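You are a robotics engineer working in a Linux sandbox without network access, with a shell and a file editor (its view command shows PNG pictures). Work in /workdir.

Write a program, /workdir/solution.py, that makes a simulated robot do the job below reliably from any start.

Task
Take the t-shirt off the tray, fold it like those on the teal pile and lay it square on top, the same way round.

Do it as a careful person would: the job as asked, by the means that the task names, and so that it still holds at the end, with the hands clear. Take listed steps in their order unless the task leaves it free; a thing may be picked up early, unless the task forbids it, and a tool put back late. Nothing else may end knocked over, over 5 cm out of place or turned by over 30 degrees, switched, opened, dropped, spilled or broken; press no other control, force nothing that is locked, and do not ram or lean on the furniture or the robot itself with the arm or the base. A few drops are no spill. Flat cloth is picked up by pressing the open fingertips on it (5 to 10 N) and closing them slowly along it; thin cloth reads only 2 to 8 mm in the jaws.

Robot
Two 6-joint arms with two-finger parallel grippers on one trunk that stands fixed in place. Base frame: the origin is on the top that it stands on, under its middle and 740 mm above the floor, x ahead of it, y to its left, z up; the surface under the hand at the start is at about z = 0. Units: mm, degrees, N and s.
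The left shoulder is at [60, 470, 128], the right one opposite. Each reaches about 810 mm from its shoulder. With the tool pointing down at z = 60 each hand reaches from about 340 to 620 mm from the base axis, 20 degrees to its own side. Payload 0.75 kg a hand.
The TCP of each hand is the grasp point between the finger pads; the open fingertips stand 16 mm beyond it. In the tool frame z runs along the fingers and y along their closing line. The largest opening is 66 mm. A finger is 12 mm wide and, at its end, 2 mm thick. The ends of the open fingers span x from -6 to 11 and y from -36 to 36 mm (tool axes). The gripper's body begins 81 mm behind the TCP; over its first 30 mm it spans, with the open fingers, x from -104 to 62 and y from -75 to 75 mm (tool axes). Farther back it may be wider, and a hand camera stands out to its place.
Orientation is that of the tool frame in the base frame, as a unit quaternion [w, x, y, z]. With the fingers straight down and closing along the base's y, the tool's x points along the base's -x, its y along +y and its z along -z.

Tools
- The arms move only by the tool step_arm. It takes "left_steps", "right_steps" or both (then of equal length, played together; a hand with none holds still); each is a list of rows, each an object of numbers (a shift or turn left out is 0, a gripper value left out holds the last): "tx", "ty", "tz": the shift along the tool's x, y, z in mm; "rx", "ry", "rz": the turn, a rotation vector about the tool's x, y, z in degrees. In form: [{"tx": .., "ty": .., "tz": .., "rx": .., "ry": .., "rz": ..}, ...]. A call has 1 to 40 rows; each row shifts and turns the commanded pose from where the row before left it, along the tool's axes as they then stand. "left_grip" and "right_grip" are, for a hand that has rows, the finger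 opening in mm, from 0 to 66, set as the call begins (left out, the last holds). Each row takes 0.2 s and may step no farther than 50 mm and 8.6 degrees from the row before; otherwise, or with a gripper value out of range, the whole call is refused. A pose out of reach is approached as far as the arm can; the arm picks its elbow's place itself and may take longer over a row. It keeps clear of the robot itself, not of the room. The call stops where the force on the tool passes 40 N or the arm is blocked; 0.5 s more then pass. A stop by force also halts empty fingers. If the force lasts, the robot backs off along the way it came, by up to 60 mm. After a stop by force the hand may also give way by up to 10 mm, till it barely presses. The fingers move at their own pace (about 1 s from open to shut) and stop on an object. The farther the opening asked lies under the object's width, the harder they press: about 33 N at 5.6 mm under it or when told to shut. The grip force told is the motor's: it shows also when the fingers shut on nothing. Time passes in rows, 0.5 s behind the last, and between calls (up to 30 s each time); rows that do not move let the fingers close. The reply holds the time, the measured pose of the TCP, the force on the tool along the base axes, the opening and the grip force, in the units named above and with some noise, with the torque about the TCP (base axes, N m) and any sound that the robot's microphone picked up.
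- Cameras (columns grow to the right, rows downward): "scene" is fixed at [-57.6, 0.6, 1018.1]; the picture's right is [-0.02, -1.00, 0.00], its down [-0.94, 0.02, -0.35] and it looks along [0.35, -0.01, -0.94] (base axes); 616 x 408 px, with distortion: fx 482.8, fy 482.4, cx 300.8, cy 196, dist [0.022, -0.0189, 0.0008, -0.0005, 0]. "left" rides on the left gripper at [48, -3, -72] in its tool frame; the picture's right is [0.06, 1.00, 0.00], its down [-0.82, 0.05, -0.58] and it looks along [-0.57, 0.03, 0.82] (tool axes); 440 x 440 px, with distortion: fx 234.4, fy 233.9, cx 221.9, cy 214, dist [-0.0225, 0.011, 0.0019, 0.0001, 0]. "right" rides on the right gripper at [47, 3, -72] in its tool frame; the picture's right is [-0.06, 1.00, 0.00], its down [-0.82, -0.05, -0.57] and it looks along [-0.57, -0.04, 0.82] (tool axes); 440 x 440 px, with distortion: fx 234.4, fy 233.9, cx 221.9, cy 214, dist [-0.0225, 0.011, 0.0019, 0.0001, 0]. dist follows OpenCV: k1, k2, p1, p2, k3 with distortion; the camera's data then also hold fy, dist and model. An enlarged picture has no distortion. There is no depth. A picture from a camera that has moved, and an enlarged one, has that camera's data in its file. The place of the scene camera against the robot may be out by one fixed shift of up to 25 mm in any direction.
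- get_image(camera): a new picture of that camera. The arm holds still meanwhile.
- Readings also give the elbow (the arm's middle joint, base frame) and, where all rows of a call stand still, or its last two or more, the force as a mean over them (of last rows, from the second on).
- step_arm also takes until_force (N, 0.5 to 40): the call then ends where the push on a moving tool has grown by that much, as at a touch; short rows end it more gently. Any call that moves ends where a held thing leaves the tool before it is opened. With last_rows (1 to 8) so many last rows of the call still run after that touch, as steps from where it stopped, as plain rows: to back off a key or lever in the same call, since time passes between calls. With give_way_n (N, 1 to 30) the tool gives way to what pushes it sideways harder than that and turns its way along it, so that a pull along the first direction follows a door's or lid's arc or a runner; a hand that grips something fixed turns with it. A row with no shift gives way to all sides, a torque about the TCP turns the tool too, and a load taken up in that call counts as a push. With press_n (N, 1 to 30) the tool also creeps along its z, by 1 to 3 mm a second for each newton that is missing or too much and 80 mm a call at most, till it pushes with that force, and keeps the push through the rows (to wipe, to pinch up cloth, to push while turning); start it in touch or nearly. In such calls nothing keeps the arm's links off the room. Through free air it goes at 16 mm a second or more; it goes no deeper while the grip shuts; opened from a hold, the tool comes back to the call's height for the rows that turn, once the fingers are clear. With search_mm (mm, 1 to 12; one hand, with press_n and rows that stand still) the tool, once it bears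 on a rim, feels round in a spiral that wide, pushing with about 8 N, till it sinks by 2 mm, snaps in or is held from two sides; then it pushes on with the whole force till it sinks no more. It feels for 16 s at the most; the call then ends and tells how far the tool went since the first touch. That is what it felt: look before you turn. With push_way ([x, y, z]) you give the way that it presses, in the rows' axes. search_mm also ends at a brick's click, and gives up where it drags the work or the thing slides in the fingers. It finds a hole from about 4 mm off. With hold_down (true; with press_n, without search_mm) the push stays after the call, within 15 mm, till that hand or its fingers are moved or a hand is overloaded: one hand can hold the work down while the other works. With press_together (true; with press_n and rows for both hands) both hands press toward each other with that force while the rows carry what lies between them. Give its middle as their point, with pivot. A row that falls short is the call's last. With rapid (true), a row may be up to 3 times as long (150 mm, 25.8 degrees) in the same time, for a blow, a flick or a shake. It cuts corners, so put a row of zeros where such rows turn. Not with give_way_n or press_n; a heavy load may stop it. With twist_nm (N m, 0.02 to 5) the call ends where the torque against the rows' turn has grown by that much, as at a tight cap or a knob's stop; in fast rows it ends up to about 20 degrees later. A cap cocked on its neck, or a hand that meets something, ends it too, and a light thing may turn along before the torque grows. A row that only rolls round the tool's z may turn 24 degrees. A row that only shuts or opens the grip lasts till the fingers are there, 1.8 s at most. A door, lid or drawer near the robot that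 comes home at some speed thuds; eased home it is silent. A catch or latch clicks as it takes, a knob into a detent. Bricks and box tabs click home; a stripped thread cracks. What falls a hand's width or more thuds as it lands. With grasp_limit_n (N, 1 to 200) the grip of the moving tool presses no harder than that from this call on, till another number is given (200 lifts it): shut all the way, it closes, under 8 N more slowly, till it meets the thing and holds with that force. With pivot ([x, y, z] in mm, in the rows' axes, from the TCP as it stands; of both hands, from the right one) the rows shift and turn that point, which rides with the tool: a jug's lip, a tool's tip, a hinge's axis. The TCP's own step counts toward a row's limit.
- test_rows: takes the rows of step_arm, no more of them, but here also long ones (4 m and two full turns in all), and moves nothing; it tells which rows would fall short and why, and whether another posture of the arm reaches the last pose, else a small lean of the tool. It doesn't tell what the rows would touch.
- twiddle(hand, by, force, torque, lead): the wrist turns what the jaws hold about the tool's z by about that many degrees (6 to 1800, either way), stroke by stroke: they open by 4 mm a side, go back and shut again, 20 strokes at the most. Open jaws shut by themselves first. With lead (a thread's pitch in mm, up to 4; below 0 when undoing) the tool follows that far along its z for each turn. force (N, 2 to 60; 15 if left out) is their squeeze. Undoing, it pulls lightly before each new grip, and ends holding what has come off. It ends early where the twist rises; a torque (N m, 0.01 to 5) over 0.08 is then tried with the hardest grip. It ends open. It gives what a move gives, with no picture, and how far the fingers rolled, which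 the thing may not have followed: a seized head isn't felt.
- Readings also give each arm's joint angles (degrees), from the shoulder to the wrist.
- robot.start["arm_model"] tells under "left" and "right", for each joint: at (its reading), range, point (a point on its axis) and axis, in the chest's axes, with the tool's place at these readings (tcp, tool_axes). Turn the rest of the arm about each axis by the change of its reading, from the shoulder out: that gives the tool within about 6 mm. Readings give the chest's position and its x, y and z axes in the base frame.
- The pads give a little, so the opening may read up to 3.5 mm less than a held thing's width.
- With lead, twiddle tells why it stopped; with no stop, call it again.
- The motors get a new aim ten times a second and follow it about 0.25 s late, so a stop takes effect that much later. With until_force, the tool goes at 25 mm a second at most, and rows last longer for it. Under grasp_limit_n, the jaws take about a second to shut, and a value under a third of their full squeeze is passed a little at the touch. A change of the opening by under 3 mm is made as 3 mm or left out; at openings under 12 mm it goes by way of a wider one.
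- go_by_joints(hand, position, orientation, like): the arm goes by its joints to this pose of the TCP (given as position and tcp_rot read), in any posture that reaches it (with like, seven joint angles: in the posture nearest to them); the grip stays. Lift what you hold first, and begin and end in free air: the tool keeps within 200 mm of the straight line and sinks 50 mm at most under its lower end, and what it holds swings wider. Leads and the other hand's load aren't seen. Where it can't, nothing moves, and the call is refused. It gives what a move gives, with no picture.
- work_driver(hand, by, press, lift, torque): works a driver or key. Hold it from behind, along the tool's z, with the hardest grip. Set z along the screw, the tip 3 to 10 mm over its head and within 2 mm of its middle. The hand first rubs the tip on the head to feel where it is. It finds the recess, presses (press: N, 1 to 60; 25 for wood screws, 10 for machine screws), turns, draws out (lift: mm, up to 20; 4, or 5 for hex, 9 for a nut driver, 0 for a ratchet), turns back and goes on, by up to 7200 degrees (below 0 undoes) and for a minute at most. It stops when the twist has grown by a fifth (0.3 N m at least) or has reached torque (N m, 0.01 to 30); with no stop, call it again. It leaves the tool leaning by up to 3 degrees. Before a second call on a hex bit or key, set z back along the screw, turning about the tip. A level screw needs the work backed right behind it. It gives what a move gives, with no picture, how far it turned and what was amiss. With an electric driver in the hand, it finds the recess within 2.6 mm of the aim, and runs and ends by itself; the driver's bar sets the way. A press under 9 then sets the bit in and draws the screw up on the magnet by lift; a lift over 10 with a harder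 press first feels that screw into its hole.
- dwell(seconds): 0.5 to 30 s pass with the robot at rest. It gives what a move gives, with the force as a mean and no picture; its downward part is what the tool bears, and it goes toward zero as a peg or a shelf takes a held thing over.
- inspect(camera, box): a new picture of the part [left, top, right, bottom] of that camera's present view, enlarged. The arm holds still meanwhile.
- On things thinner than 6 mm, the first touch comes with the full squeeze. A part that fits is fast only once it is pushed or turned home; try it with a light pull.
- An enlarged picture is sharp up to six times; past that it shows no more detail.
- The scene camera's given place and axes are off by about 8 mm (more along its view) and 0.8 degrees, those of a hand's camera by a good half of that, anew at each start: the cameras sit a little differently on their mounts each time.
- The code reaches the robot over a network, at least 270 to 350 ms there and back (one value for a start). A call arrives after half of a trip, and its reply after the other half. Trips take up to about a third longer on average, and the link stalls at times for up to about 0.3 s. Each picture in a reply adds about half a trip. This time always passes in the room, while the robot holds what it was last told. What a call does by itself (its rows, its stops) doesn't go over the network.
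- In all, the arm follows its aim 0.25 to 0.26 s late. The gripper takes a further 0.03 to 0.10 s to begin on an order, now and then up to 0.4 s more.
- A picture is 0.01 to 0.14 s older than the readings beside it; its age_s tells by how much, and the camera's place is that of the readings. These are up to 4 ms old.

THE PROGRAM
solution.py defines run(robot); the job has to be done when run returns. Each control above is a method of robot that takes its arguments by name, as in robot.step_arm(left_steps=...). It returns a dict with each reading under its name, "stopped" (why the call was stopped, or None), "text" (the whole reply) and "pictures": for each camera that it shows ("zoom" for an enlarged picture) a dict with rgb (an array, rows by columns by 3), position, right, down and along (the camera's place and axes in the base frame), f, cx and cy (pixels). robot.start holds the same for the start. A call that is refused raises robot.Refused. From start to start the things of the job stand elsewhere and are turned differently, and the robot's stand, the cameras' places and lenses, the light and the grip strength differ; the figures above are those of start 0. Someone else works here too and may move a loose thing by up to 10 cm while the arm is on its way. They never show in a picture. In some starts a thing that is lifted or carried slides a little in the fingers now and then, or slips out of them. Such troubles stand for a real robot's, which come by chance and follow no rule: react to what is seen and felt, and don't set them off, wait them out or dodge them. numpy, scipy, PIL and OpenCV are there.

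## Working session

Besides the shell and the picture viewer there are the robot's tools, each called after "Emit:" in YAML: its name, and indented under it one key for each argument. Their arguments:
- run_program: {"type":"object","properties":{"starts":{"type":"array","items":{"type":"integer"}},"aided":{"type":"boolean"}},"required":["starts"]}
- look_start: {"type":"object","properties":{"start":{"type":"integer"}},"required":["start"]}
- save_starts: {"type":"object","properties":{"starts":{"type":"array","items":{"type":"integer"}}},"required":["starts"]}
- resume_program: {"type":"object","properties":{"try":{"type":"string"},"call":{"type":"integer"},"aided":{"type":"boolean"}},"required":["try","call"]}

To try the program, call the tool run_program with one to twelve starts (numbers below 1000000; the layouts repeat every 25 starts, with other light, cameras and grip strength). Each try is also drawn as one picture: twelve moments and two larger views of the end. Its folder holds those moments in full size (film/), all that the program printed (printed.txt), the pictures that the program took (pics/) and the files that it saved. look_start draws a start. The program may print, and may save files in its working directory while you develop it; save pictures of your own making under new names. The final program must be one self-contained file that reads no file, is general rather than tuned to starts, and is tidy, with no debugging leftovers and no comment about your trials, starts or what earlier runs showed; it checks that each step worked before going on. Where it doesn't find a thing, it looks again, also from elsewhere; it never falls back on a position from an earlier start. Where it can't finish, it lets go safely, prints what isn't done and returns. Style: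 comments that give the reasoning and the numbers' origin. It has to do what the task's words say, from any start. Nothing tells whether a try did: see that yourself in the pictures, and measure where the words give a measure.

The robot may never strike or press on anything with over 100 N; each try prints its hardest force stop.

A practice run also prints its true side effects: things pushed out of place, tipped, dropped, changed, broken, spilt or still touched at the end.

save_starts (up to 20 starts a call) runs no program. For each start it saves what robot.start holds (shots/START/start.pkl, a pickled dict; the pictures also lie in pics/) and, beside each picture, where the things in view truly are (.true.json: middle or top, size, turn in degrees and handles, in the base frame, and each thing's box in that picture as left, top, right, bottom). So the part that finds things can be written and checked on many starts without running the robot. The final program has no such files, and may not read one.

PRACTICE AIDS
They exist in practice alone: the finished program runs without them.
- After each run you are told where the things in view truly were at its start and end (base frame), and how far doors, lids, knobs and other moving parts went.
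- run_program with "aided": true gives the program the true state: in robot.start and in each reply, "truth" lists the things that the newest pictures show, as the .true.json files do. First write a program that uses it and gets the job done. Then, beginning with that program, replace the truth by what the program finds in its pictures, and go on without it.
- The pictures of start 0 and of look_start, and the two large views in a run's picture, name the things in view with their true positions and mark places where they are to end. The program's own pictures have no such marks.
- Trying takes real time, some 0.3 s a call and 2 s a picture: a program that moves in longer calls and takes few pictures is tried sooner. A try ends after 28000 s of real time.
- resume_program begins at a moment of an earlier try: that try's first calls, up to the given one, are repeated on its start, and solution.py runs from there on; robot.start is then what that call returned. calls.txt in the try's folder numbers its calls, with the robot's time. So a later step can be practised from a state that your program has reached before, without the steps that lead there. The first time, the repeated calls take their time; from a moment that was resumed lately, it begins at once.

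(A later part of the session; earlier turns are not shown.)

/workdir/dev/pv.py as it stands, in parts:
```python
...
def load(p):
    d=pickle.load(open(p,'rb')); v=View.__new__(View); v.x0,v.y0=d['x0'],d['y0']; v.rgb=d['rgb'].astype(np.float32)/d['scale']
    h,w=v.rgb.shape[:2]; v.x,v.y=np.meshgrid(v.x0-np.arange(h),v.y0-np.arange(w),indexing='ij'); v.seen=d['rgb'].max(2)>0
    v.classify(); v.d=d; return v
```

View /workdir/v.png

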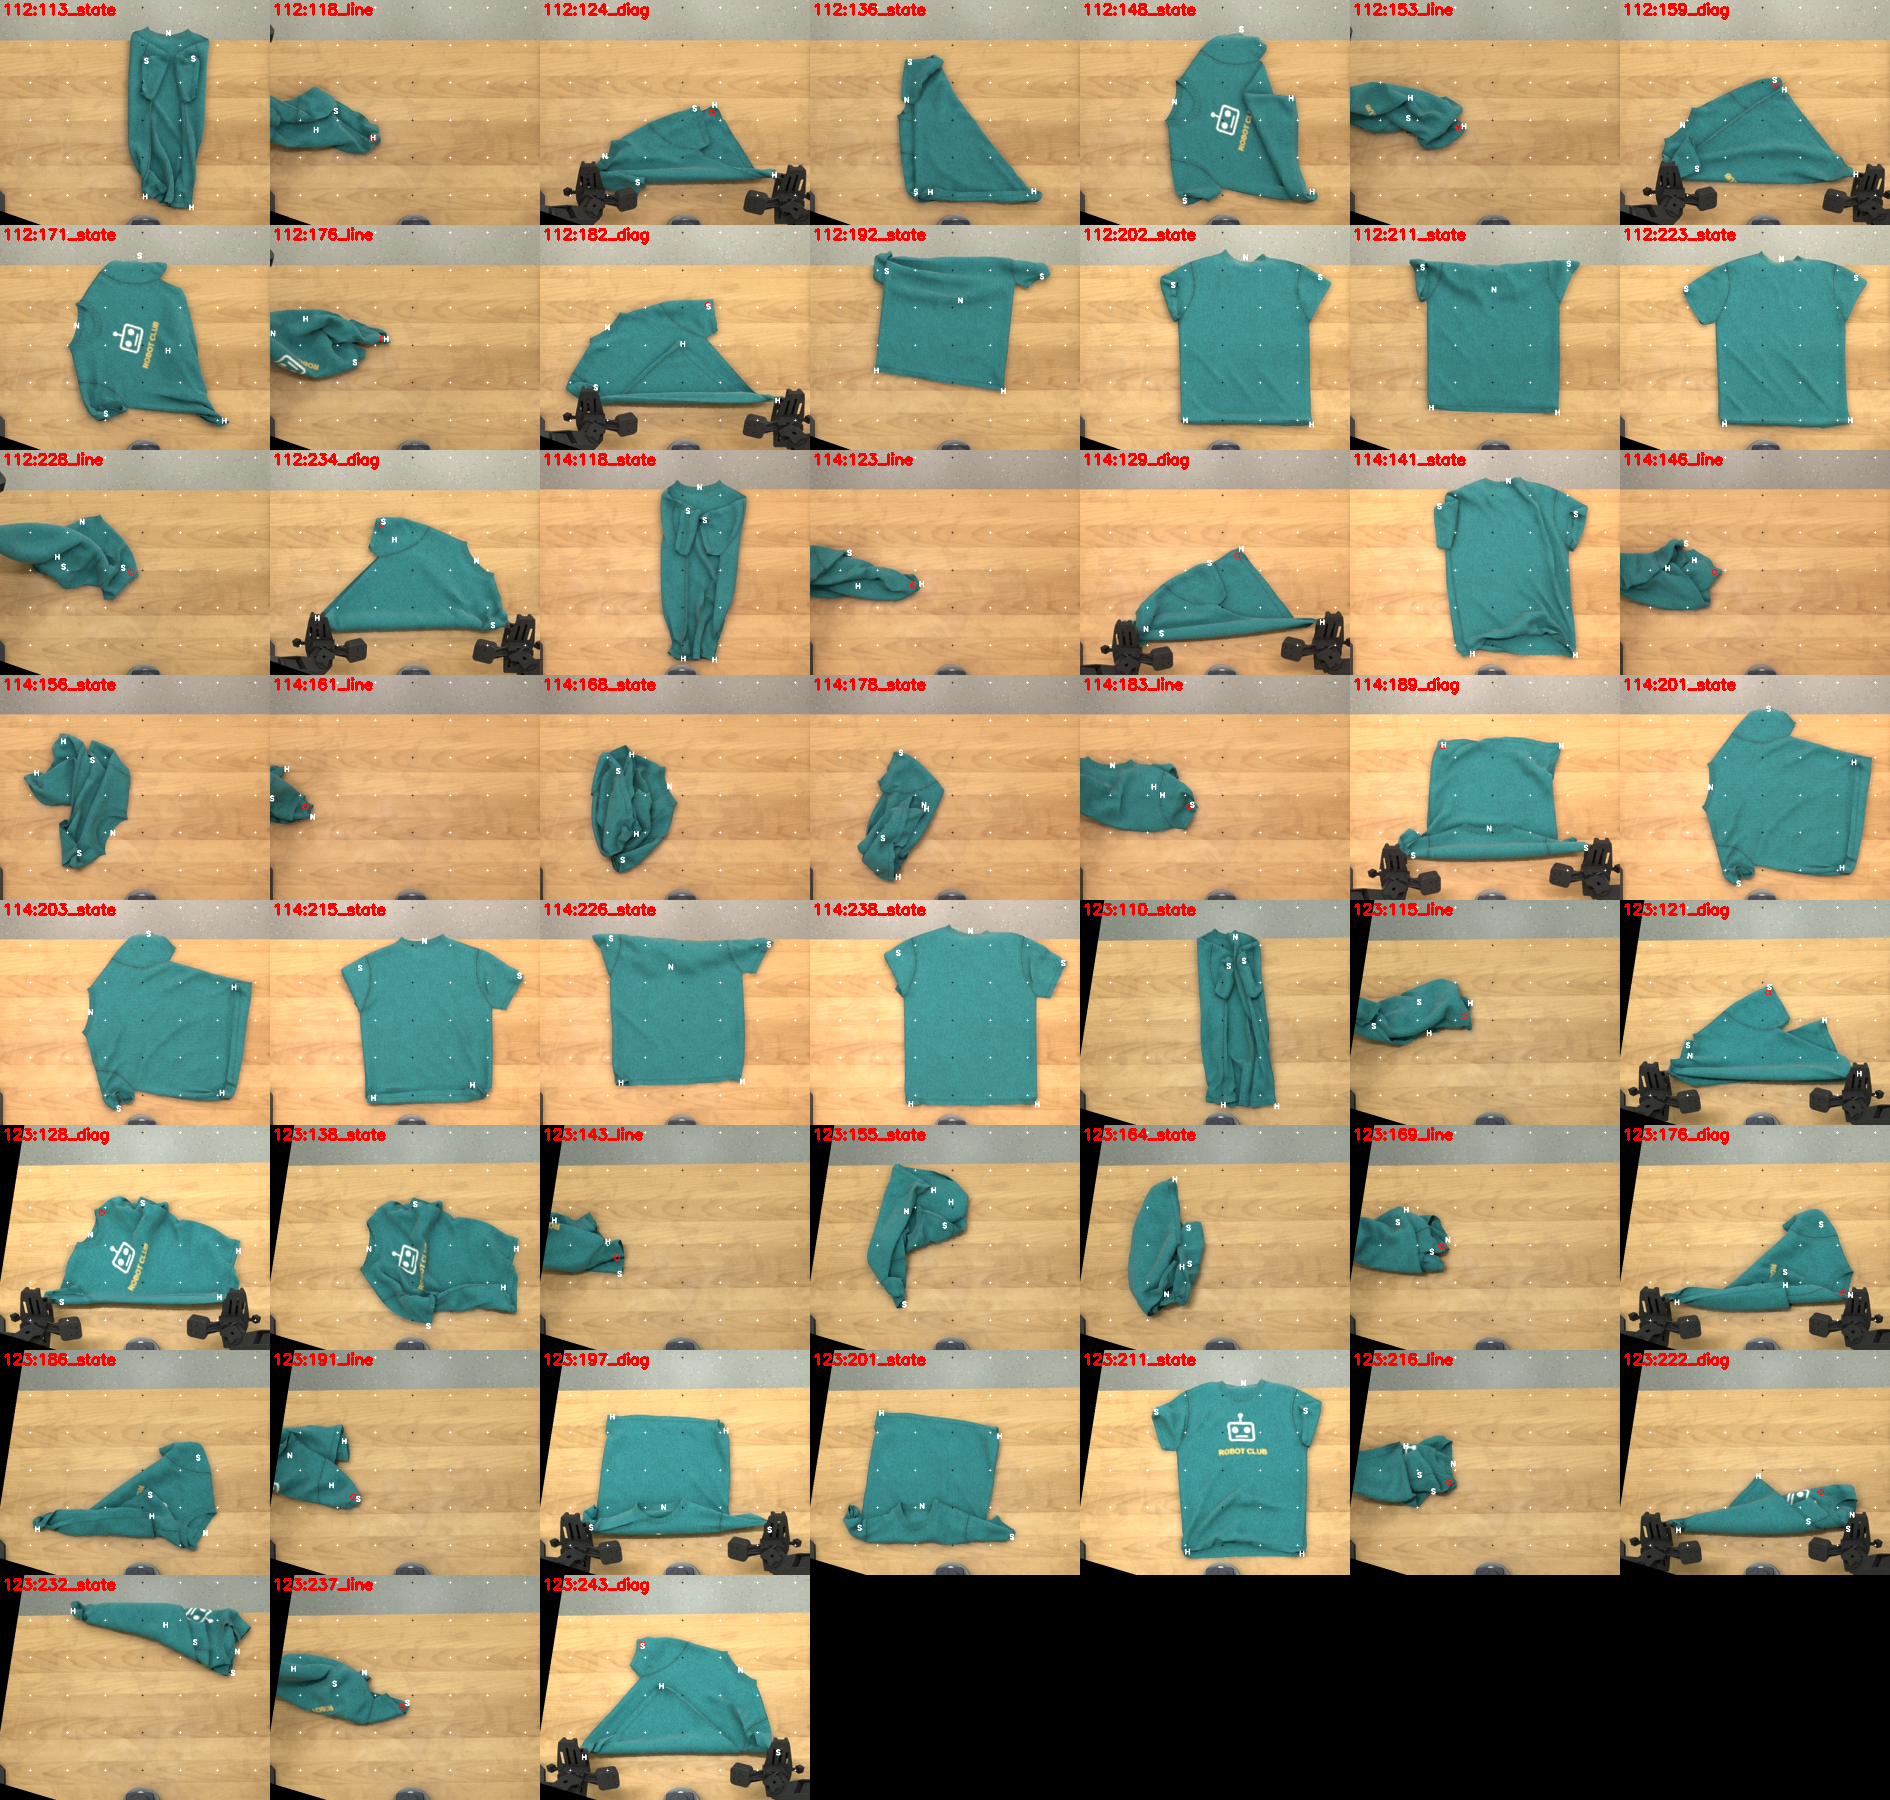

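```bash
cd /workdir; python3 - <<'E'
import glob,cv2,numpy as np,pickle
ims=[]
for r,ns in (('031_start112',(86,96,106)),('031_start114',(239,249,259)),('031_start116',(146,156,167)),('030_start2',(102,110,118)),('030_start10',None),('030_start11',None)):
    fs=sorted(glob.glob(f'runs/{r}/dbg/*side.png')); fs=[f for f in fs if ns is None or int(f.split('/')[-1][:3]) in ns]
    for f in fs[1:]:
        d=pickle.load(open(f[:-3]+'pkl','rb')); im=cv2.imread(f)
        im=cv2.warpAffine(im,np.float32([[1.5,0,1.5*(100-d['y0'])],[0,1.5,1.5*(580-d['x0'])]]),(460,800),flags=cv2.INTER_CUBIC); im=cv2.convertScaleAbs(im,alpha=1.7)
        cv2.putText(im,f.split('runs/')[1].split('/')[0]+':'+f.split('/')[-1][:-4],(2,14),0,.5,(0,0,255),2); ims.append(im)
ims=[cv2.resize(i,(316,550),interpolation=cv2.INTER_AREA) for i in ims]
n=6; ims+=[ims[0]*0]*(-len(ims)%n)
cv2.imwrite('v.png',np.vstack([np.hstack(ims[i:i+n]) for i in range(0,len(ims),n)]))
E
awk '/\[86 /,/\[107 /' runs/031_start112/log.txt | cut -c1-200
```

```text
[86 226s 1393r] side left {'left': array([ 95.7, 208.7]), 'right': array([448.1, 165.5])}
[87 233s 1400r]    l [468.  148.8  12.3] F[ 1.3 -1.5  2.8] g33.9/0 r [114.5 104.7  10.8] F[0.  2.6 4.5] g34.2/0
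[88 236s 1419r]    l [470.  147.9   6. ] F[-6.4  6.  10.5] g33.0/0 r [114.7 106.5   9.2] F[-0.5 -7.7  8.5] g34.2/0
[89 242s 1469r]    l [471.3 147.3   6.3] F[-1.4  3.2  9.1] g3.1/10 r [114.  109.2   9.3] F[-1.6 -9.2  8.4] g4.8/4
[90 246s 1495r]    l [461.2  12.3  21.2] F[-10.3  13.2  -0.8] g2.8/9 r [113.8   9.6  17. ] F[2.5 8.3 0.3] g2.5/33
[91 246s 1499r] excess [17. 18. 18. 18. 17. 16. 16. 15. 13.] [40.9 23.7]
[92 248s 1522r]    l [461.1 -26.3  19.4] F[-11.8  12.9   0.4] g2.8/9 r [112.5 -13.3  13.7] F[ 3.4  9.9 -1.4] g2.5/33
[93 254s 1578r]    l [461.8 -28.4  17.5] F[ 2.  -2.8  2. ] g30.0/0 r [112.6 -14.8  13.7] F[ 1.2  6.2 -0.2] g30.5/0
[94 255s 1589r]    l [460.2 -72.   19.3] F[-8.6 13.1  0.8] g30.0/0
[95 261s 1604r]    l [300.2 539.3 229.9] F[ 2.3 -0.2 -3. ] g30.0/0 r [ 299.7 -537.2  232.9] F[-5.3  2.7 -5.4] g30.5/0
[96 261s 1605r] side right {'right': array([102.3, 203.8]), 'left': array([463.2, 159.2])}
[97 267s 1611r]    l [  95.3 -212.    12.3] F[-0.2 -3.3  3.3] g33.9/0 r [ 454.5 -271.1   14. ] F[1.9 1.9 3.5] g34.4/0
[98 270s 1631r]    l [  95.3 -216.3   12. ] F[-1.8 14.8  7.6] g33.9/0 r [ 455.3 -267.     3.4] F[-4.3 -6.  13.2] g33.6/3
[99 277s 1673r]    l [  94.1 -221.5   11.6] F[-1.7 13.   7.7] g3.9/5 r [ 454.8 -266.6    3.3] F[ 0.6 -1.8  8.8] g3.6/11
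[100 280s 1698r]    l [  95.1 -131.6   12.9] F[  2.5 -14.3   2.4] g3.6/4 r [ 454.  -148.1   22. ] F[-9.7 -7.8 -0.7] g3.4/10
[101 280s 1702r] excess [ 7.  8. 10. 11. 10. 11. 11.  8.  4.] [20.7 14.4]
[102 282s 1715r]    l [  94.7 -117.4   12.8] F[  2.5 -13.8   2.2] g3.6/4 r [ 454.2 -127.8   21.6] F[-9.9 -8.9 -0.3] g3.4/11
[103 288s 1754r]    l [  95.4 -116.4   12.8] F[ 1.8 -9.   0.9] g29.4/0 r [ 454.5 -127.5   22.1] F[-1.7 -0.4  0.4] g30.5/0
[104 290s 1763r]    r [456.4 -85.   20.7] F[-10.  -10.   -0.8] g30.5/0
[105 295s 1781r]    l [298.6 535.6 236.3] F[-5.6 -1.6 -5.4] g29.7/0 r [ 301.7 -538.4  227. ] F[ 1.6 -0.2 -4.3] g30.5/0
[106 295s 1782r] strip [[-98.0, 110.0], [-101.0, 104.0], [-100.0, 103.0], [-94.0, 86.0], [-61.0, 78.0]] [208.  205.3 202.3 180.1 139. ]
[106 295s 1782r] TROUBLE halve the sides are not folded straight
[107 297s 1783r]    l [299.2 537.1 237.4] F[-2.3 -0.5 -1.6] g39.5/0 r [ 301.2 -540.2  228.8] F[ 3.  -1.7 -0.7] g39.5/0
```

View /workdir/v.png

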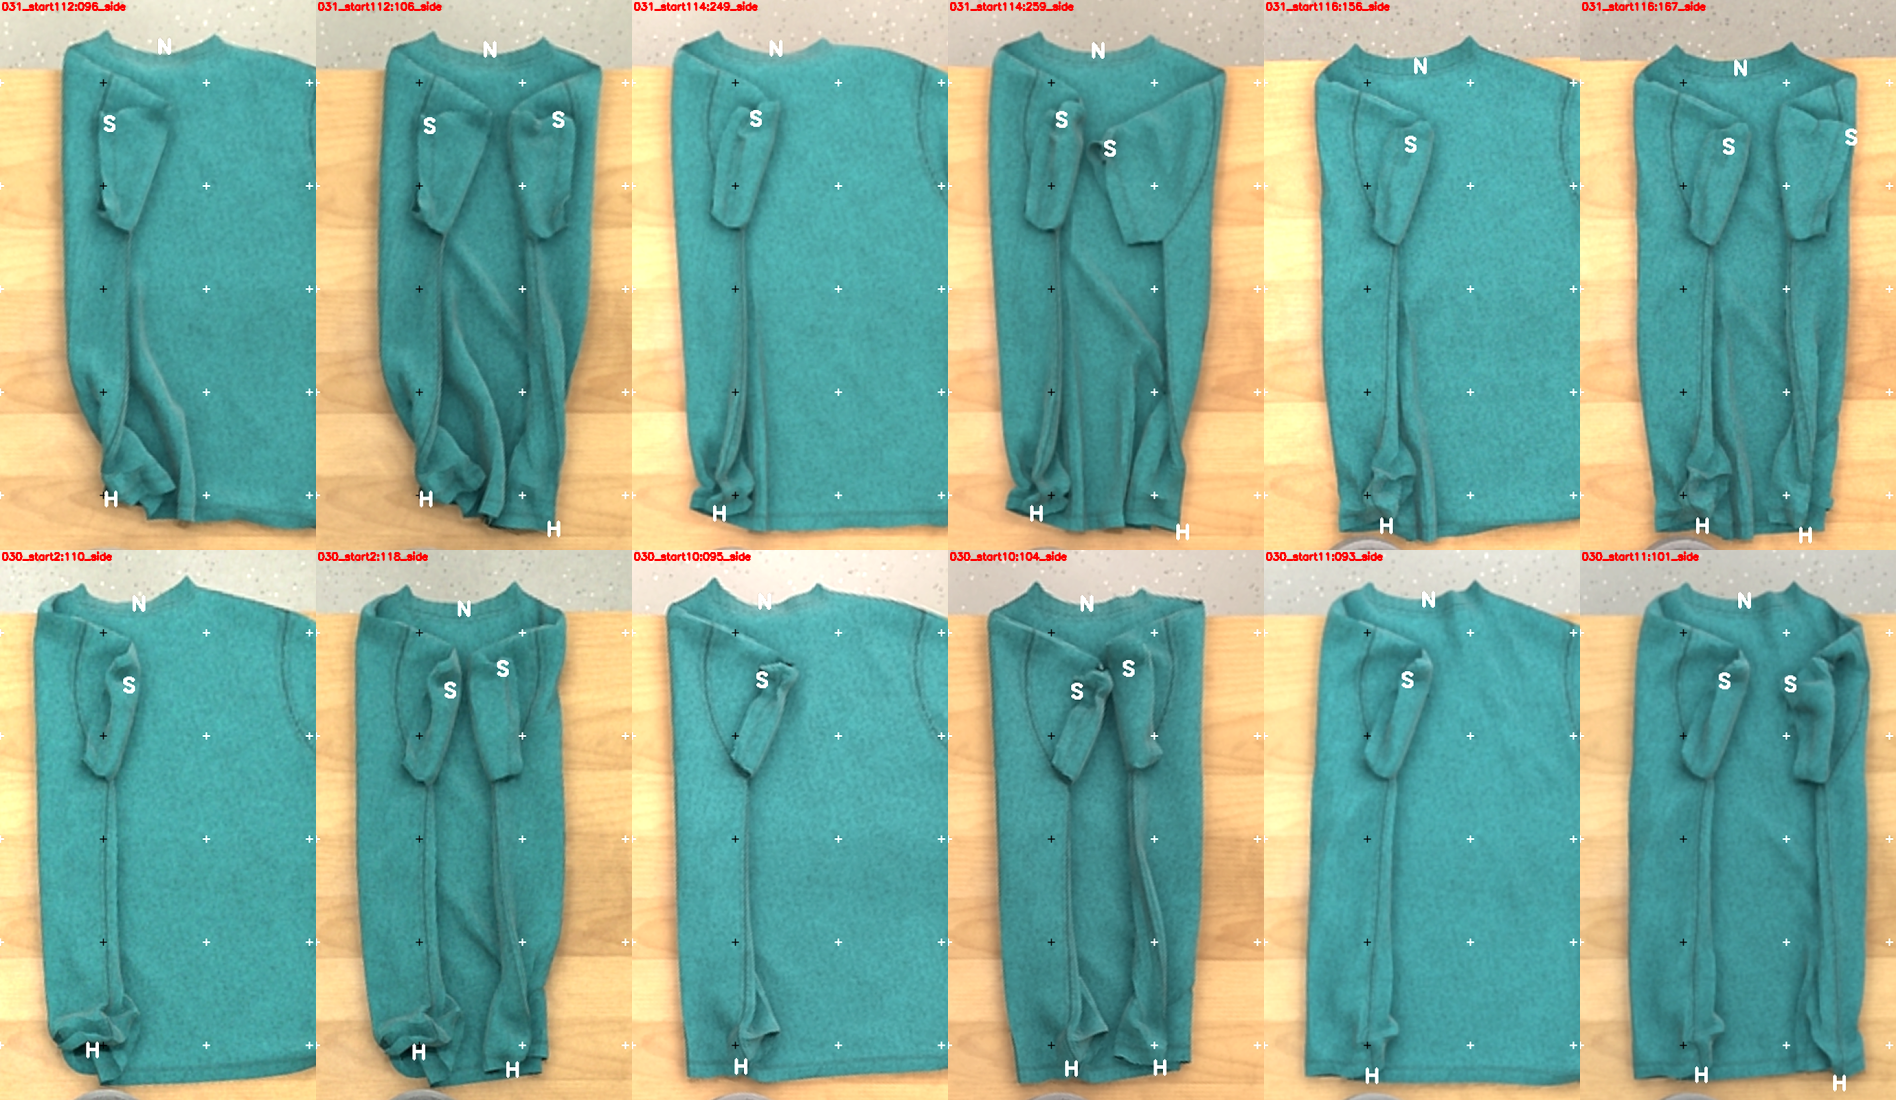

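```bash
cd /workdir; sed -n '/def fold_side/,/def find_packet/p' dev/job_030.py; python3 - <<'E'
import glob,cv2,numpy as np,pickle
ims=[]
for r in (2,10,11,5,9,82,6):
    fs=sorted(glob.glob(f'runs/030_start{r}/dbg/*side.png'))
    for f in fs[:3]:
        d=pickle.load(open(f[:-3]+'pkl','rb')); im=cv2.imread(f)
        w=560 if f==fs[0] else 300
        im=cv2.warpAffine(im,np.float32([[1,0,(230 if w>300 else 100)-d['y0']],[0,1,580-d['x0']]]),(w,540),flags=cv2.INTER_CUBIC); im=cv2.convertScaleAbs(im,alpha=1.7)
        cv2.putText(im,f.split('runs/')[1].split('/')[0]+':'+f.split('/')[-1][:-4],(2,14),0,.5,(0,0,255),2); ims.append(im)
rows=[np.hstack(ims[i:i+3]) for i in range(0,len(ims),3)]; rows=[r for r in rows if r.shape==rows[0].shape]; rows+=[rows[0]*0]*(len(rows)%2)
cv2.imwrite('v.png',cv2.resize(np.vstack([np.hstack(rows[i:i+2]) for i in range(0,len(rows),2)]),None,fx=.8,fy=.8,interpolation=cv2.INTER_AREA))
E
awk '/\] side left/,/\] packet/' runs/030_start10/log.txt | cut -c1-200
```

```text
    def fold_side(self, own, shirt):
        s, cross, deeper = SIDE[own], OTHER[own], 10 * self.attempt
        uv = self.shirt_points(shirt) * [1, -s]
        sleeve = uv[(uv[:, 0] > 60) & (uv[:, 0] < 170)]
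        tip = sleeve[sleeve[:, 1] > sleeve[:, 1].max() - 20 - deeper].mean(0)
        end = extent(uv, 0, 140, 15)[1]
        held = {own: tip, cross: np.array([end - 26 - deeper, extent(uv, 1, end - 25)[1] - 10 - deeper / 2])}
        if tip[1] < 175 or held[cross][1] < 135:
            raise Trouble("the side of the shirt does not lie open")
        line = dict(zip((own, cross), V["lines"]))
        note("side", own, held)
        self.pinch({own: (shirt.xy(held[own] * [1, -s]), shirt.angle + 90), cross: (shirt.xy(held[cross] * [1, -s]), s * 115)}, opening=34, tilt=30)
        floor = {h: min(self.tip(h)[2], 12) for h in HANDS}

        def arc(share, beyond=0.0):
            leg = {}
            for h, (u, v) in held.items():
                radius = v - line[h]
                xy = free_of_pole(h, shirt.xy(u, -s * (line[h] + radius * np.cos(np.pi * share) - beyond)))
                z = floor[h] + 10 + 14 * share + 0.75 * radius * np.sin(np.pi * share)
                leg[h] = at(xy, z), tool(-s * 90, 30 * (1 - share)) if h == own else tool(s * (115 + 15 * share), 30)
            return leg

        self.move(*[arc(share) for share in np.linspace(0, 1, 7)[1:]], step=25)
        self.release(opening=30)
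        self.move({own: arc(1, 45)[own]}, step=15)
        self.park()

    def halve(self, shirt):
        deeper = 10 * self.attempt
        uv = self.shirt_points(shirt)
        edges = np.array([extent(uv, 1, u) for u in (60, 150, 250, 350, 440)])
        note("strip", edges.round().tolist(), np.ptp(edges, axis=1))
        if np.abs(np.ptp(edges, axis=1) - 200).max() > V.get("strict", 45):
            raise Trouble("the sides are not folded straight")
        at_top, at_hem, half = edges[0].mean(), edges[-1].mean(), V["half"]
        spots = {h: free_of_pole(h, shirt.xy(extent(uv, 0, at_hem - SIDE[h] * half)[1] - 16 - deeper, at_hem - SIDE[h] * half)) for h in HANDS}
        held = {h: shirt.uv(xy)[0] for h, xy in spots.items()}
        note("hem", held)
        self.pinch({h: (xy, shirt.angle + 90) for h, xy in spots.items()}, opening=36, tilt=33)
        floor = {h: min(self.tip(h)[2], 12) for h in HANDS}

        def arc(share, beyond=0.0, up=0.0):
            leg = {}
            for h in HANDS:
                radius = held[h] - V["line"]
                xy = shirt.xy(V["line"] + radius * np.cos(np.pi * share) - beyond, at_hem + (at_top - at_hem) * share - SIDE[h] * (half + 3 * share))
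                leg[h] = at(xy, floor[h] + 10 + up + 12 * share + 0.8 * radius * np.sin(np.pi * share)), tool(shirt.angle + SIDE[h] * 90, 33)
            return leg

        self.move(*[arc(share) for share in np.linspace(0, 1, 9)[1:]], step=30)
        self.release(opening=30)
        self.move(arc(1, 35, 0), arc(1, 40, 60), step=15)
        self.park()

    def find_packet(self):
[87 218s 1085r] side left {'left': array([106.3, 215.1]), 'right': array([458.5, 166.3])}
[88 226s 1092r]    l [449.  173.2  11.1] F[ 3.  -1.4  4. ] g34.5/0 r [ 99.6 105.6  12.4] F[-0.3  1.9  2.5] g34.2/0
[89 228s 1113r]    l [450.9 171.2   5.1] F[-2.4  5.  10.8] g33.9/0 r [ 99.5 110.    3.3] F[ -2.4 -11.6   7.5] g34.2/0
[90 235s 1158r]    l [452.9 171.1   5.2] F[0.1 2.7 8.7] g6.7/3 r [100.1 114.    2.7] F[ 0.5 -6.2  9.5] g2.0/27
[91 239s 1190r]    l [446.7   8.4  17.7] F[-11.6  13.5  -1.1] g3.5/27 r [101.2 -15.7  17.7] F[3.1 5.  1.3] g2.0/26
[92 246s 1244r]    l [446.5   8.2  17.3] F[ 4.7 -5.8  0.3] g30.4/0 r [100.5 -16.7  16.7] F[0.2 1.6 0.9] g29.9/0
[93 248s 1255r]    l [449.4 -37.4  16.9] F[-0.5  0.8  1.5] g30.4/0
[94 253s 1273r]    l [302.  537.3 228.3] F[-0.8  0.5 -5.8] g30.4/0 r [ 299.  -533.8  237.8] F[-4.8  1.3 -4.6] g29.9/0
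[95 253s 1275r] side right {'right': array([ 99.9, 218.1]), 'left': array([464.4, 164.5])}
[96 260s 1282r]    l [  97.7 -211.     8.9] F[ 1.1 -4.6  2.7] g34.5/0 r [ 466.6 -264.2   15.7] F[2.3 0.8 3.5] g33.9/0
[97 263s 1303r]    l [  95.6 -219.5    5. ] F[-2.5  9.2  6.3] g33.9/0 r [ 468.6 -259.7    5. ] F[-1.4 -5.8 12.8] g33.1/0
[98 265s 1315r]    l [  95.6 -219.8    5. ] F[-0.6 14.5  8.2] g33.9/0 r [ 468.3 -259.8    5.1] F[ 2.8 -1.3  8.1] g33.6/0
[99 271s 1371r]    l [  95.2 -223.4    4.9] F[ 2.2 -1.6  9.3] g4.1/4 r [ 467.4 -259.     4.5] F[-1.4 -2.   8.2] g3.2/28
[100 275s 1399r]    l [ 97.7 -91.6   8.8] F[  2.5 -12.9   1.5] g3.8/4 r [460.2 -97.5  21.2] F[-12.4 -10.6  -1.4] g3.2/27
[101 278s 1425r]    l [ 97.4 -92.1   9.5] F[-0.9  4.1  0.7] g29.6/0 r [460.9 -97.1  20.9] F[-7.7 -7.7  0.2] g30.2/0
[102 279s 1439r]    r [460.7 -53.9  20.4] F[-12.4 -12.7  -0.6] g30.2/0
[103 284s 1458r]    l [299.8 533.8 241.2] F[-5.6 -1.7 -5.4] g29.9/0 r [ 301.  -536.   229.5] F[ 1.8 -1.  -4. ] g30.2/0
[104 284s 1459r] strip [[-105.0, 103.0], [-103.0, 97.0], [-101.0, 96.0], [-100.0, 91.0], [-95.0, 81.0]] [208.2 200.2 196.4 191.4 176.1]
[104 284s 1459r] hem {'left': np.float64(473.7753868372816), 'right': np.float64(474.471093208482)}
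[105 290s 1465r]    l [88.1 19.9 16.5] F[ 0.1 -2.3  3.8] g35.7/0 r [  90.  -113.8   16.7] F[1.6 0.7 3.8] g36.0/0
[106 293s 1481r]    l [88.3 17.4  4.7] F[-0.9  7.9  7.1] g35.7/0 r [  89.  -113.1    6.4] F[ 0.8 -6.4  4.3] g36.0/0
[107 294s 1494r]    l [88.5 15.6  4.4] F[-0.5  8.   9.3] g35.7/0 r [  89.3 -111.2    6. ] F[ 0.3 -8.   7.8] g36.0/0
[108 298s 1515r]    l [88.  12.6  4.6] F[0.  5.8 8.6] g2.9/27 r [  89.  -109.5    5.6] F[ 0.3 -6.6  5.9] g2.6/27
[109 303s 1561r]    l [509.4  21.1  16.4] F[-12.5   9.7   1.3] g2.9/27 r [ 513.3 -107.5   19.2] F[-11.9  -5.3   1.7] g2.6/27
[110 305s 1576r]    l [511.5  21.   14.3] F[-13.3   8.4  -0.1] g29.9/0 r [ 516.  -106.6   19. ] F[-0.6 -0.1  2.5] g29.6/0
[111 307s 1598r]    l [551.6  21.6  49.8] F[ 18.  -12.5  -0.5] g29.9/0 r [ 554.4 -105.6   68.9] F[-12.9  -6.   -2.1] g29.6/0
[112 311s 1601r]    l [302.1 536.4 229.3] F[ 0.1 -1.5 -4.8] g29.9/0 r [ 303.2 -535.7  227.2] F[ 2.5 -0.6 -3.7] g29.6/0
[113 311s 1602r] packet [431.2 -44. ] 2.0 [237.3 207.7] fill 0.9 fold [248. 250. 246.] edges [[-107.0, 98.0], [-105.0, 97.0], [-105.0, 99.0]]
```

View /workdir/v.png

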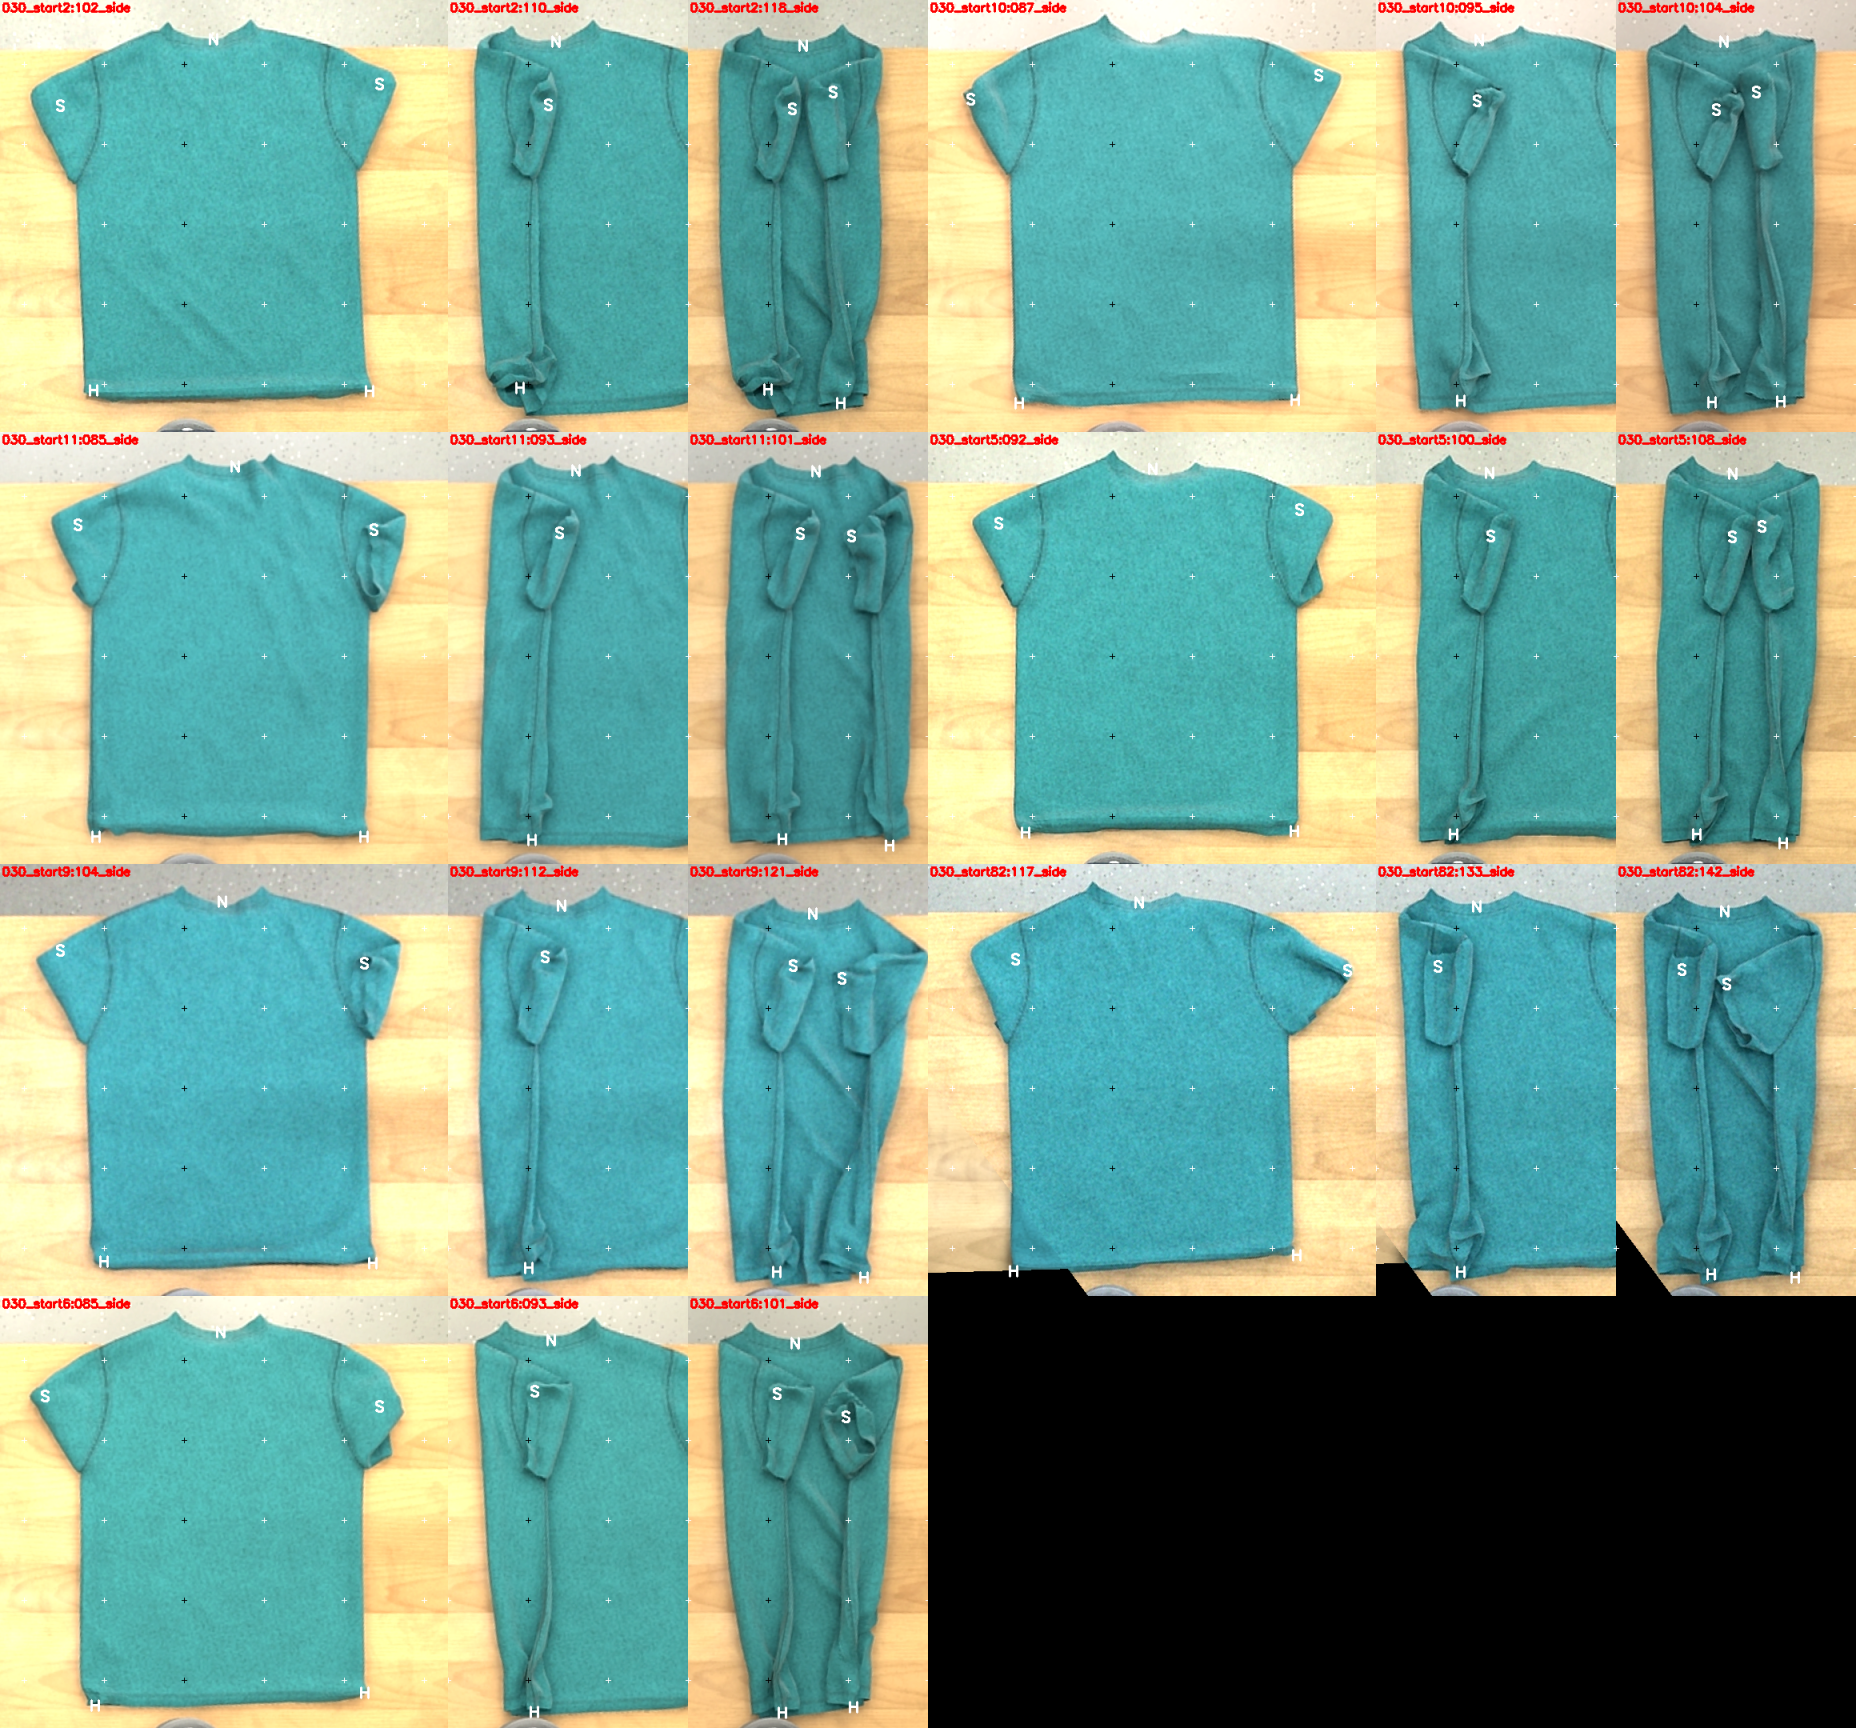

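```bash
cd /workdir; f(){ awk -v a=$2 -v b=$3 '{n=substr($1,2)+0} n>=a&&n<=b' runs/031_start$1/log.txt | grep -v aligned | sed -E 's/ [0-9]+r\]/]/; s/  +/ /g' | cut -c1-${4:-130}; }; f 113 164 186; f 113 207 222; echo; f 118 158 166;  f 118 187 203; echo;  f 113 256 262; f 119 241 245; for s in 114 116 117 120 121; do echo $s; grep -E '\] footprint' runs/031_start$s/log.txt | sed -E 's/.*footprint//' | tr '\n' ';'; done
```

```text
[164 447s] l [299.7 538.2 241.6] F[1.5 0.3 2.3] g66.0/0
[164 447s] footprint [318.5 594.5] 0.0 [229. 223.]
[165 453s] l [318.6 750.1 17.3] F[1.2 2.4 3.6] g66.0/0
[166 455s] l [318.7 750.5 9. ] F[1.8 1.5 3.3] g66.0/0
[167 457s] l [318.4 750.6 5.7] F[1.5 3.1 6.3] g66.0/0
[168 464s] l [317.1 342.4 5.3] F[-2.6 0.8 2.6] g66.0/0 stops so far: 1, the hardest at 47 N stopped in row 30 (left hand): the for
[168 464s] TROUBLE fetch_pile stopped in row 30 (left hand): the force on the tool passed its limit at 47 N (the readings are from
[169 466s] l [317.9 342.5 5.8] F[-0.5 -1.9 0.4] g39.9/0 r [ 298.4 -537.1 238.2] F[ 0.1 0. -0.2] g40.3/0 stops so far: 1, the harde
[170 470s] l [296.6 539.1 237.5] F[-4.6 -2. -6.3] g39.9/0 r [ 298.3 -537.1 238.2] F[-0.5 0.6 -1. ] g40.3/0 stops so far: 1, the ha
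[172 472s] l [169.3 402.7 317.4] F[ 1.1 0.8 -5.2] g66.0/0 stops so far: 1, the hardest at 47 N
[174 477s] l [214. 401.3 324. ] F[ 2.2 -3.1 6.7] g66.0/0 stops so far: 1, the hardest at 47 N
[176 482s] l [285.1 399.1 324.8] F[-4. 0.2 -3. ] g66.0/0 stops so far: 1, the hardest at 47 N
[178 487s] l [297.2 537.7 243.2] F[-0.8 -0.2 -0.5] g66.0/0 stops so far: 1, the hardest at 47 N
[178 487s] footprint [322.5 225. ] 0.0 [229. 222.]
[179 492s] l [323.9 380.5 20.3] F[ 1.9 -0.4 3.9] g66.0/0 stops so far: 1, the hardest at 47 N
[180 495s] l [323.7 380.8 14.1] F[ 2. -0.7 4.3] g66.0/0 stops so far: 1, the hardest at 47 N
[181 497s] l [323.6 380.9 10.7] F[ 1.7 -0.1 4.2] g66.0/0 stops so far: 1, the hardest at 47 N
[182 499s] l [315.7 298.3 5.5] F[-5.5 4.4 5.8] g66.0/0 stops so far: 1, the hardest at 47 N
[183 500s] l [318.6 333.8 158.3] F[-0.4 -0.7 -5.2] g66.0/0 stops so far: 1, the hardest at 47 N
[184 504s] l [300.7 535.1 236.6] F[-5.5 -1.5 -6.6] g66.0/0 stops so far: 1, the hardest at 47 N
[185 504s] footprint [321.5 186.8] 1.5 [232.7 210.6]
[207 568s] clear 51279 0
[208 575s] l [324.1 32.7 10.4] F[-2.8 5.1 1.5] g66.0/0 stops so far: 1, the hardest at 47 N
[209 577s] l [324.9 30.9 7.3] F[-3. 6.9 2.2] g65.7/0 stops so far: 1, the hardest at 47 N
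[210 584s] l [313.7 478.3 4.2] F[ 7.3 -4.6 1.1] g66.0/0 stops so far: 1, the hardest at 47 N
[211 586s] l [315.2 444.1 162.1] F[ 0.1 1.3 -5.8] g66.0/0 stops so far: 1, the hardest at 47 N
[212 590s] l [294.8 542. 238.7] F[-5.5 -2.2 -5.8] g66.0/0 stops so far: 1, the hardest at 47 N
[214 593s] l [167.6 404.2 322.7] F[ 1.4 0.8 -6.1] g66.0/0 stops so far: 1, the hardest at 47 N
[216 597s] l [211. 403. 327.2] F[ 2.8 -0.5 5.7] g66.0/0 stops so far: 1, the hardest at 47 N
[218 602s] l [282.6 403.6 329.7] F[-1.1 -1.2 5.4] g66.0/0 stops so far: 1, the hardest at 47 N
[220 607s] l [296.2 540.5 245.3] F[0. 0.6 0.6] g66.0/0 stops so far: 1, the hardest at 47 N
[220 607s] footprint [292.9 589.5] -1.2 [228.6 210.4]
[222 607s] flatten [] 53175 print 1359
[222 607s] hem fit 0.41 84

[158 431s] l [295. 536. 239.3] F[-2. -0.5 -1.4] g66.0/0
[158 431s] footprint [316.5 582. ] 0.0 [229. 210.]
[159 437s] l [311.7 738.4 14. ] F[0.5 2. 3.1] g66.0/0
[160 440s] l [311.3 738.2 5.8] F[-0.2 0.7 3. ] g66.0/0
[161 441s] l [311.3 738.2 5.6] F[0.3 0.4 6.1] g66.0/0
[162 448s] l [312. 305.3 5.1] F[-5. 4.1 5.1] g66.0/0
[163 450s] l [313.8 341.7 158.7] F[-0.4 -1.8 -3.9] g66.0/0
[164 454s] l [297.2 536.4 236.3] F[-5.3 -1.6 -4.6] g66.0/0
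[165 454s] footprint [330.9 198.2] 2.4 [230.7 210.9]
[187 520s] clear 34910 0
[188 527s] l [337.3 45.6 10.8] F[-4. 8.1 0.1] g66.0/0
[189 529s] l [337. 45.8 5.1] F[-2.1 4.5 6. ] g66.0/0
[190 531s] l [337. 45.8 5.1] F[-2.7 6.6 2.8] g66.0/0
[191 538s] l [316.7 469.4 2.6] F[ 8.4 -3.1 3.5] g66.0/0
[192 540s] l [315.3 433.3 162.7] F[ 0.1 1.1 -4.3] g66.0/0
[193 543s] l [295.4 541. 238.2] F[-5.5 -2.3 -5.2] g66.0/0
[195 546s] l [165.9 405.8 324.9] F[ 2.1 0.5 -4.7] g66.0/0
[197 550s] l [213.3 404.2 327.1] F[ 3. -0.9 6.2] g66.0/0
[199 555s] l [283.5 404.9 329.7] F[-3. 0. -0.1] g66.0/0
[201 560s] l [297.3 541.1 244.1] F[-2. -1. -1.8] g66.0/0
[201 560s] footprint [286.3 572.7] 1.8 [229.1 205.7]
[201 560s] TROUBLE return_pile the pile is not back in its place
[202 562s] l [296.3 543.4 243.1] F[-1.5 -0.9 -0.7] g39.9/0 r [ 303.9 -539. 237. ] F[0.3 0.3 0.5] g40.3/0
[203 563s] l [296.4 543.5 243.1] F[-2.3 -1.3 -0.2] g39.9/0 r [ 303.9 -539. 237. ] F[ 0.4 -0.4 0.5] g40.3/0

[256 714s] side left {'left': array([102.2, 219.4]), 'right': array([455.3, 165.3])}
[257 722s] l [452.8 171.1 9.5] F[ 2.1 -1.1 3.5] g33.7/0 r [104.5 107.8 16. ] F[0.6 1.2 8.1] g33.3/0 stops so far: 1, the hardest a
[258 724s] l [453.7 171. 6.9] F[-1.9 1.9 10.5] g33.0/0 r [104.5 107.9 15.9] F[ 1.6 1.2 10. ] g33.3/0 stops so far: 1, the hardest 
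[259 731s] l [455.5 171.9 6.8] F[-3.5 4.6 7.8] g3.0/33 r [106.4 107.6 15.3] F[ 0.9 -1.5 9.6] g0.0/2 stops so far: 1, the hardest a
[259 731s] TROUBLE fold_side nothing in the fingers
[260 733s] r [ 99.7 108.7 16.2] F[-1.9 -4.4 8.7] g39.6/0 stops so far: 1, the hardest at 47 N
[261 737s] r [ 299.7 -535.8 234.7] F[-6.6 2. -4.8] g39.9/0 stops so far: 1, the hardest at 47 N
[262 740s] l [451.1 170.6 7.3] F[-8.9 7.3 13. ] g38.6/0 stops so far: 1, the hardest at 47 N
[241 716s] side left {'left': array([108.2, 196.4]), 'right': array([451.1, 164.5])}
[242 723s] l [441.3 149.2 10.6] F[ 0.8 -0.5 3.5] g33.7/0 r [102.8 105.3 10.5] F[0.9 2.1 3.4] g33.8/0
[243 726s] l [443.3 146.8 6.8] F[-5.2 5.1 7.9] g33.7/0 r [103. 107.4 8.6] F[-1.4 -9.5 8.7] g33.7/0
[244 729s] l [444. 145.2 6.2] F[-2.4 1.8 8.4] g1.9/28 r [104.2 109.4 8.2] F[ 0.9 -7.3 9.2] g0.0/22
[244 729s] TROUBLE fold_side nothing in the fingers
[245 731s] r [ 96.7 111. 8.5] F[-2.3 -5.8 9.4] g39.4/0
114
 [314.5 590.6] -0.8 [229.1 211.6]; [314.3 590.5] -0.3 [228.3 212.1]; [302. 207.] 0.0 [230. 210.]; [312.  198.6] 0.5 [251.1 248.7]; [334.7 586.7] -5.0 [246.2 252. ];116
 [316.5 585. ] 0.0 [229. 212.]; [315.6 585.7] 0.4 [228.1 212.5]; [306.5 191. ] 0.0 [229. 208.]; [313.4 185.1] -3.6 [247.5 226.4]; [319.  579.5] -1.3 [245.9 225. ];117
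 [316.8 584.7] -0.7 [230.2 213.5]; [316.8 585.7] -0.7 [230.3 215.5]; [313.8 202.2] 0.8 [228.7 210.3]; [323.9 192.9] 3.1 [252.6 230.5]; [298.8 577.1] -2.4 [229.6 207. ]; [298.  576.8] -3.0 [227.2 208.2]; [310.1 196.8] 1.5 [230.2 211.5]; [315.9 203.7] 2.0 [243.4 236.9]; [315.6 578.3] -0.8 [247.4 218.7];120
 [317. 583.] 0.0 [232. 208.]; [316.4 583.3] -0.4 [230.1 211.7]; [322.3 193. ] 0.8 [229.7 210. ]; [328.5 185. ] 0.0 [243. 238.]; [327.  571.3] 0.9 [244.  227.9];121
 [309. 588.] 0.0 [228. 216.]; [309.5 588.5] 0.0 [229. 217.]; [318.8 199.8] 2.0 [232.1 210.4]; [320.  187.5] 3.5 [244.1 248.1]; [312.8 582.2] 3.5 [239.5 242.4];
```

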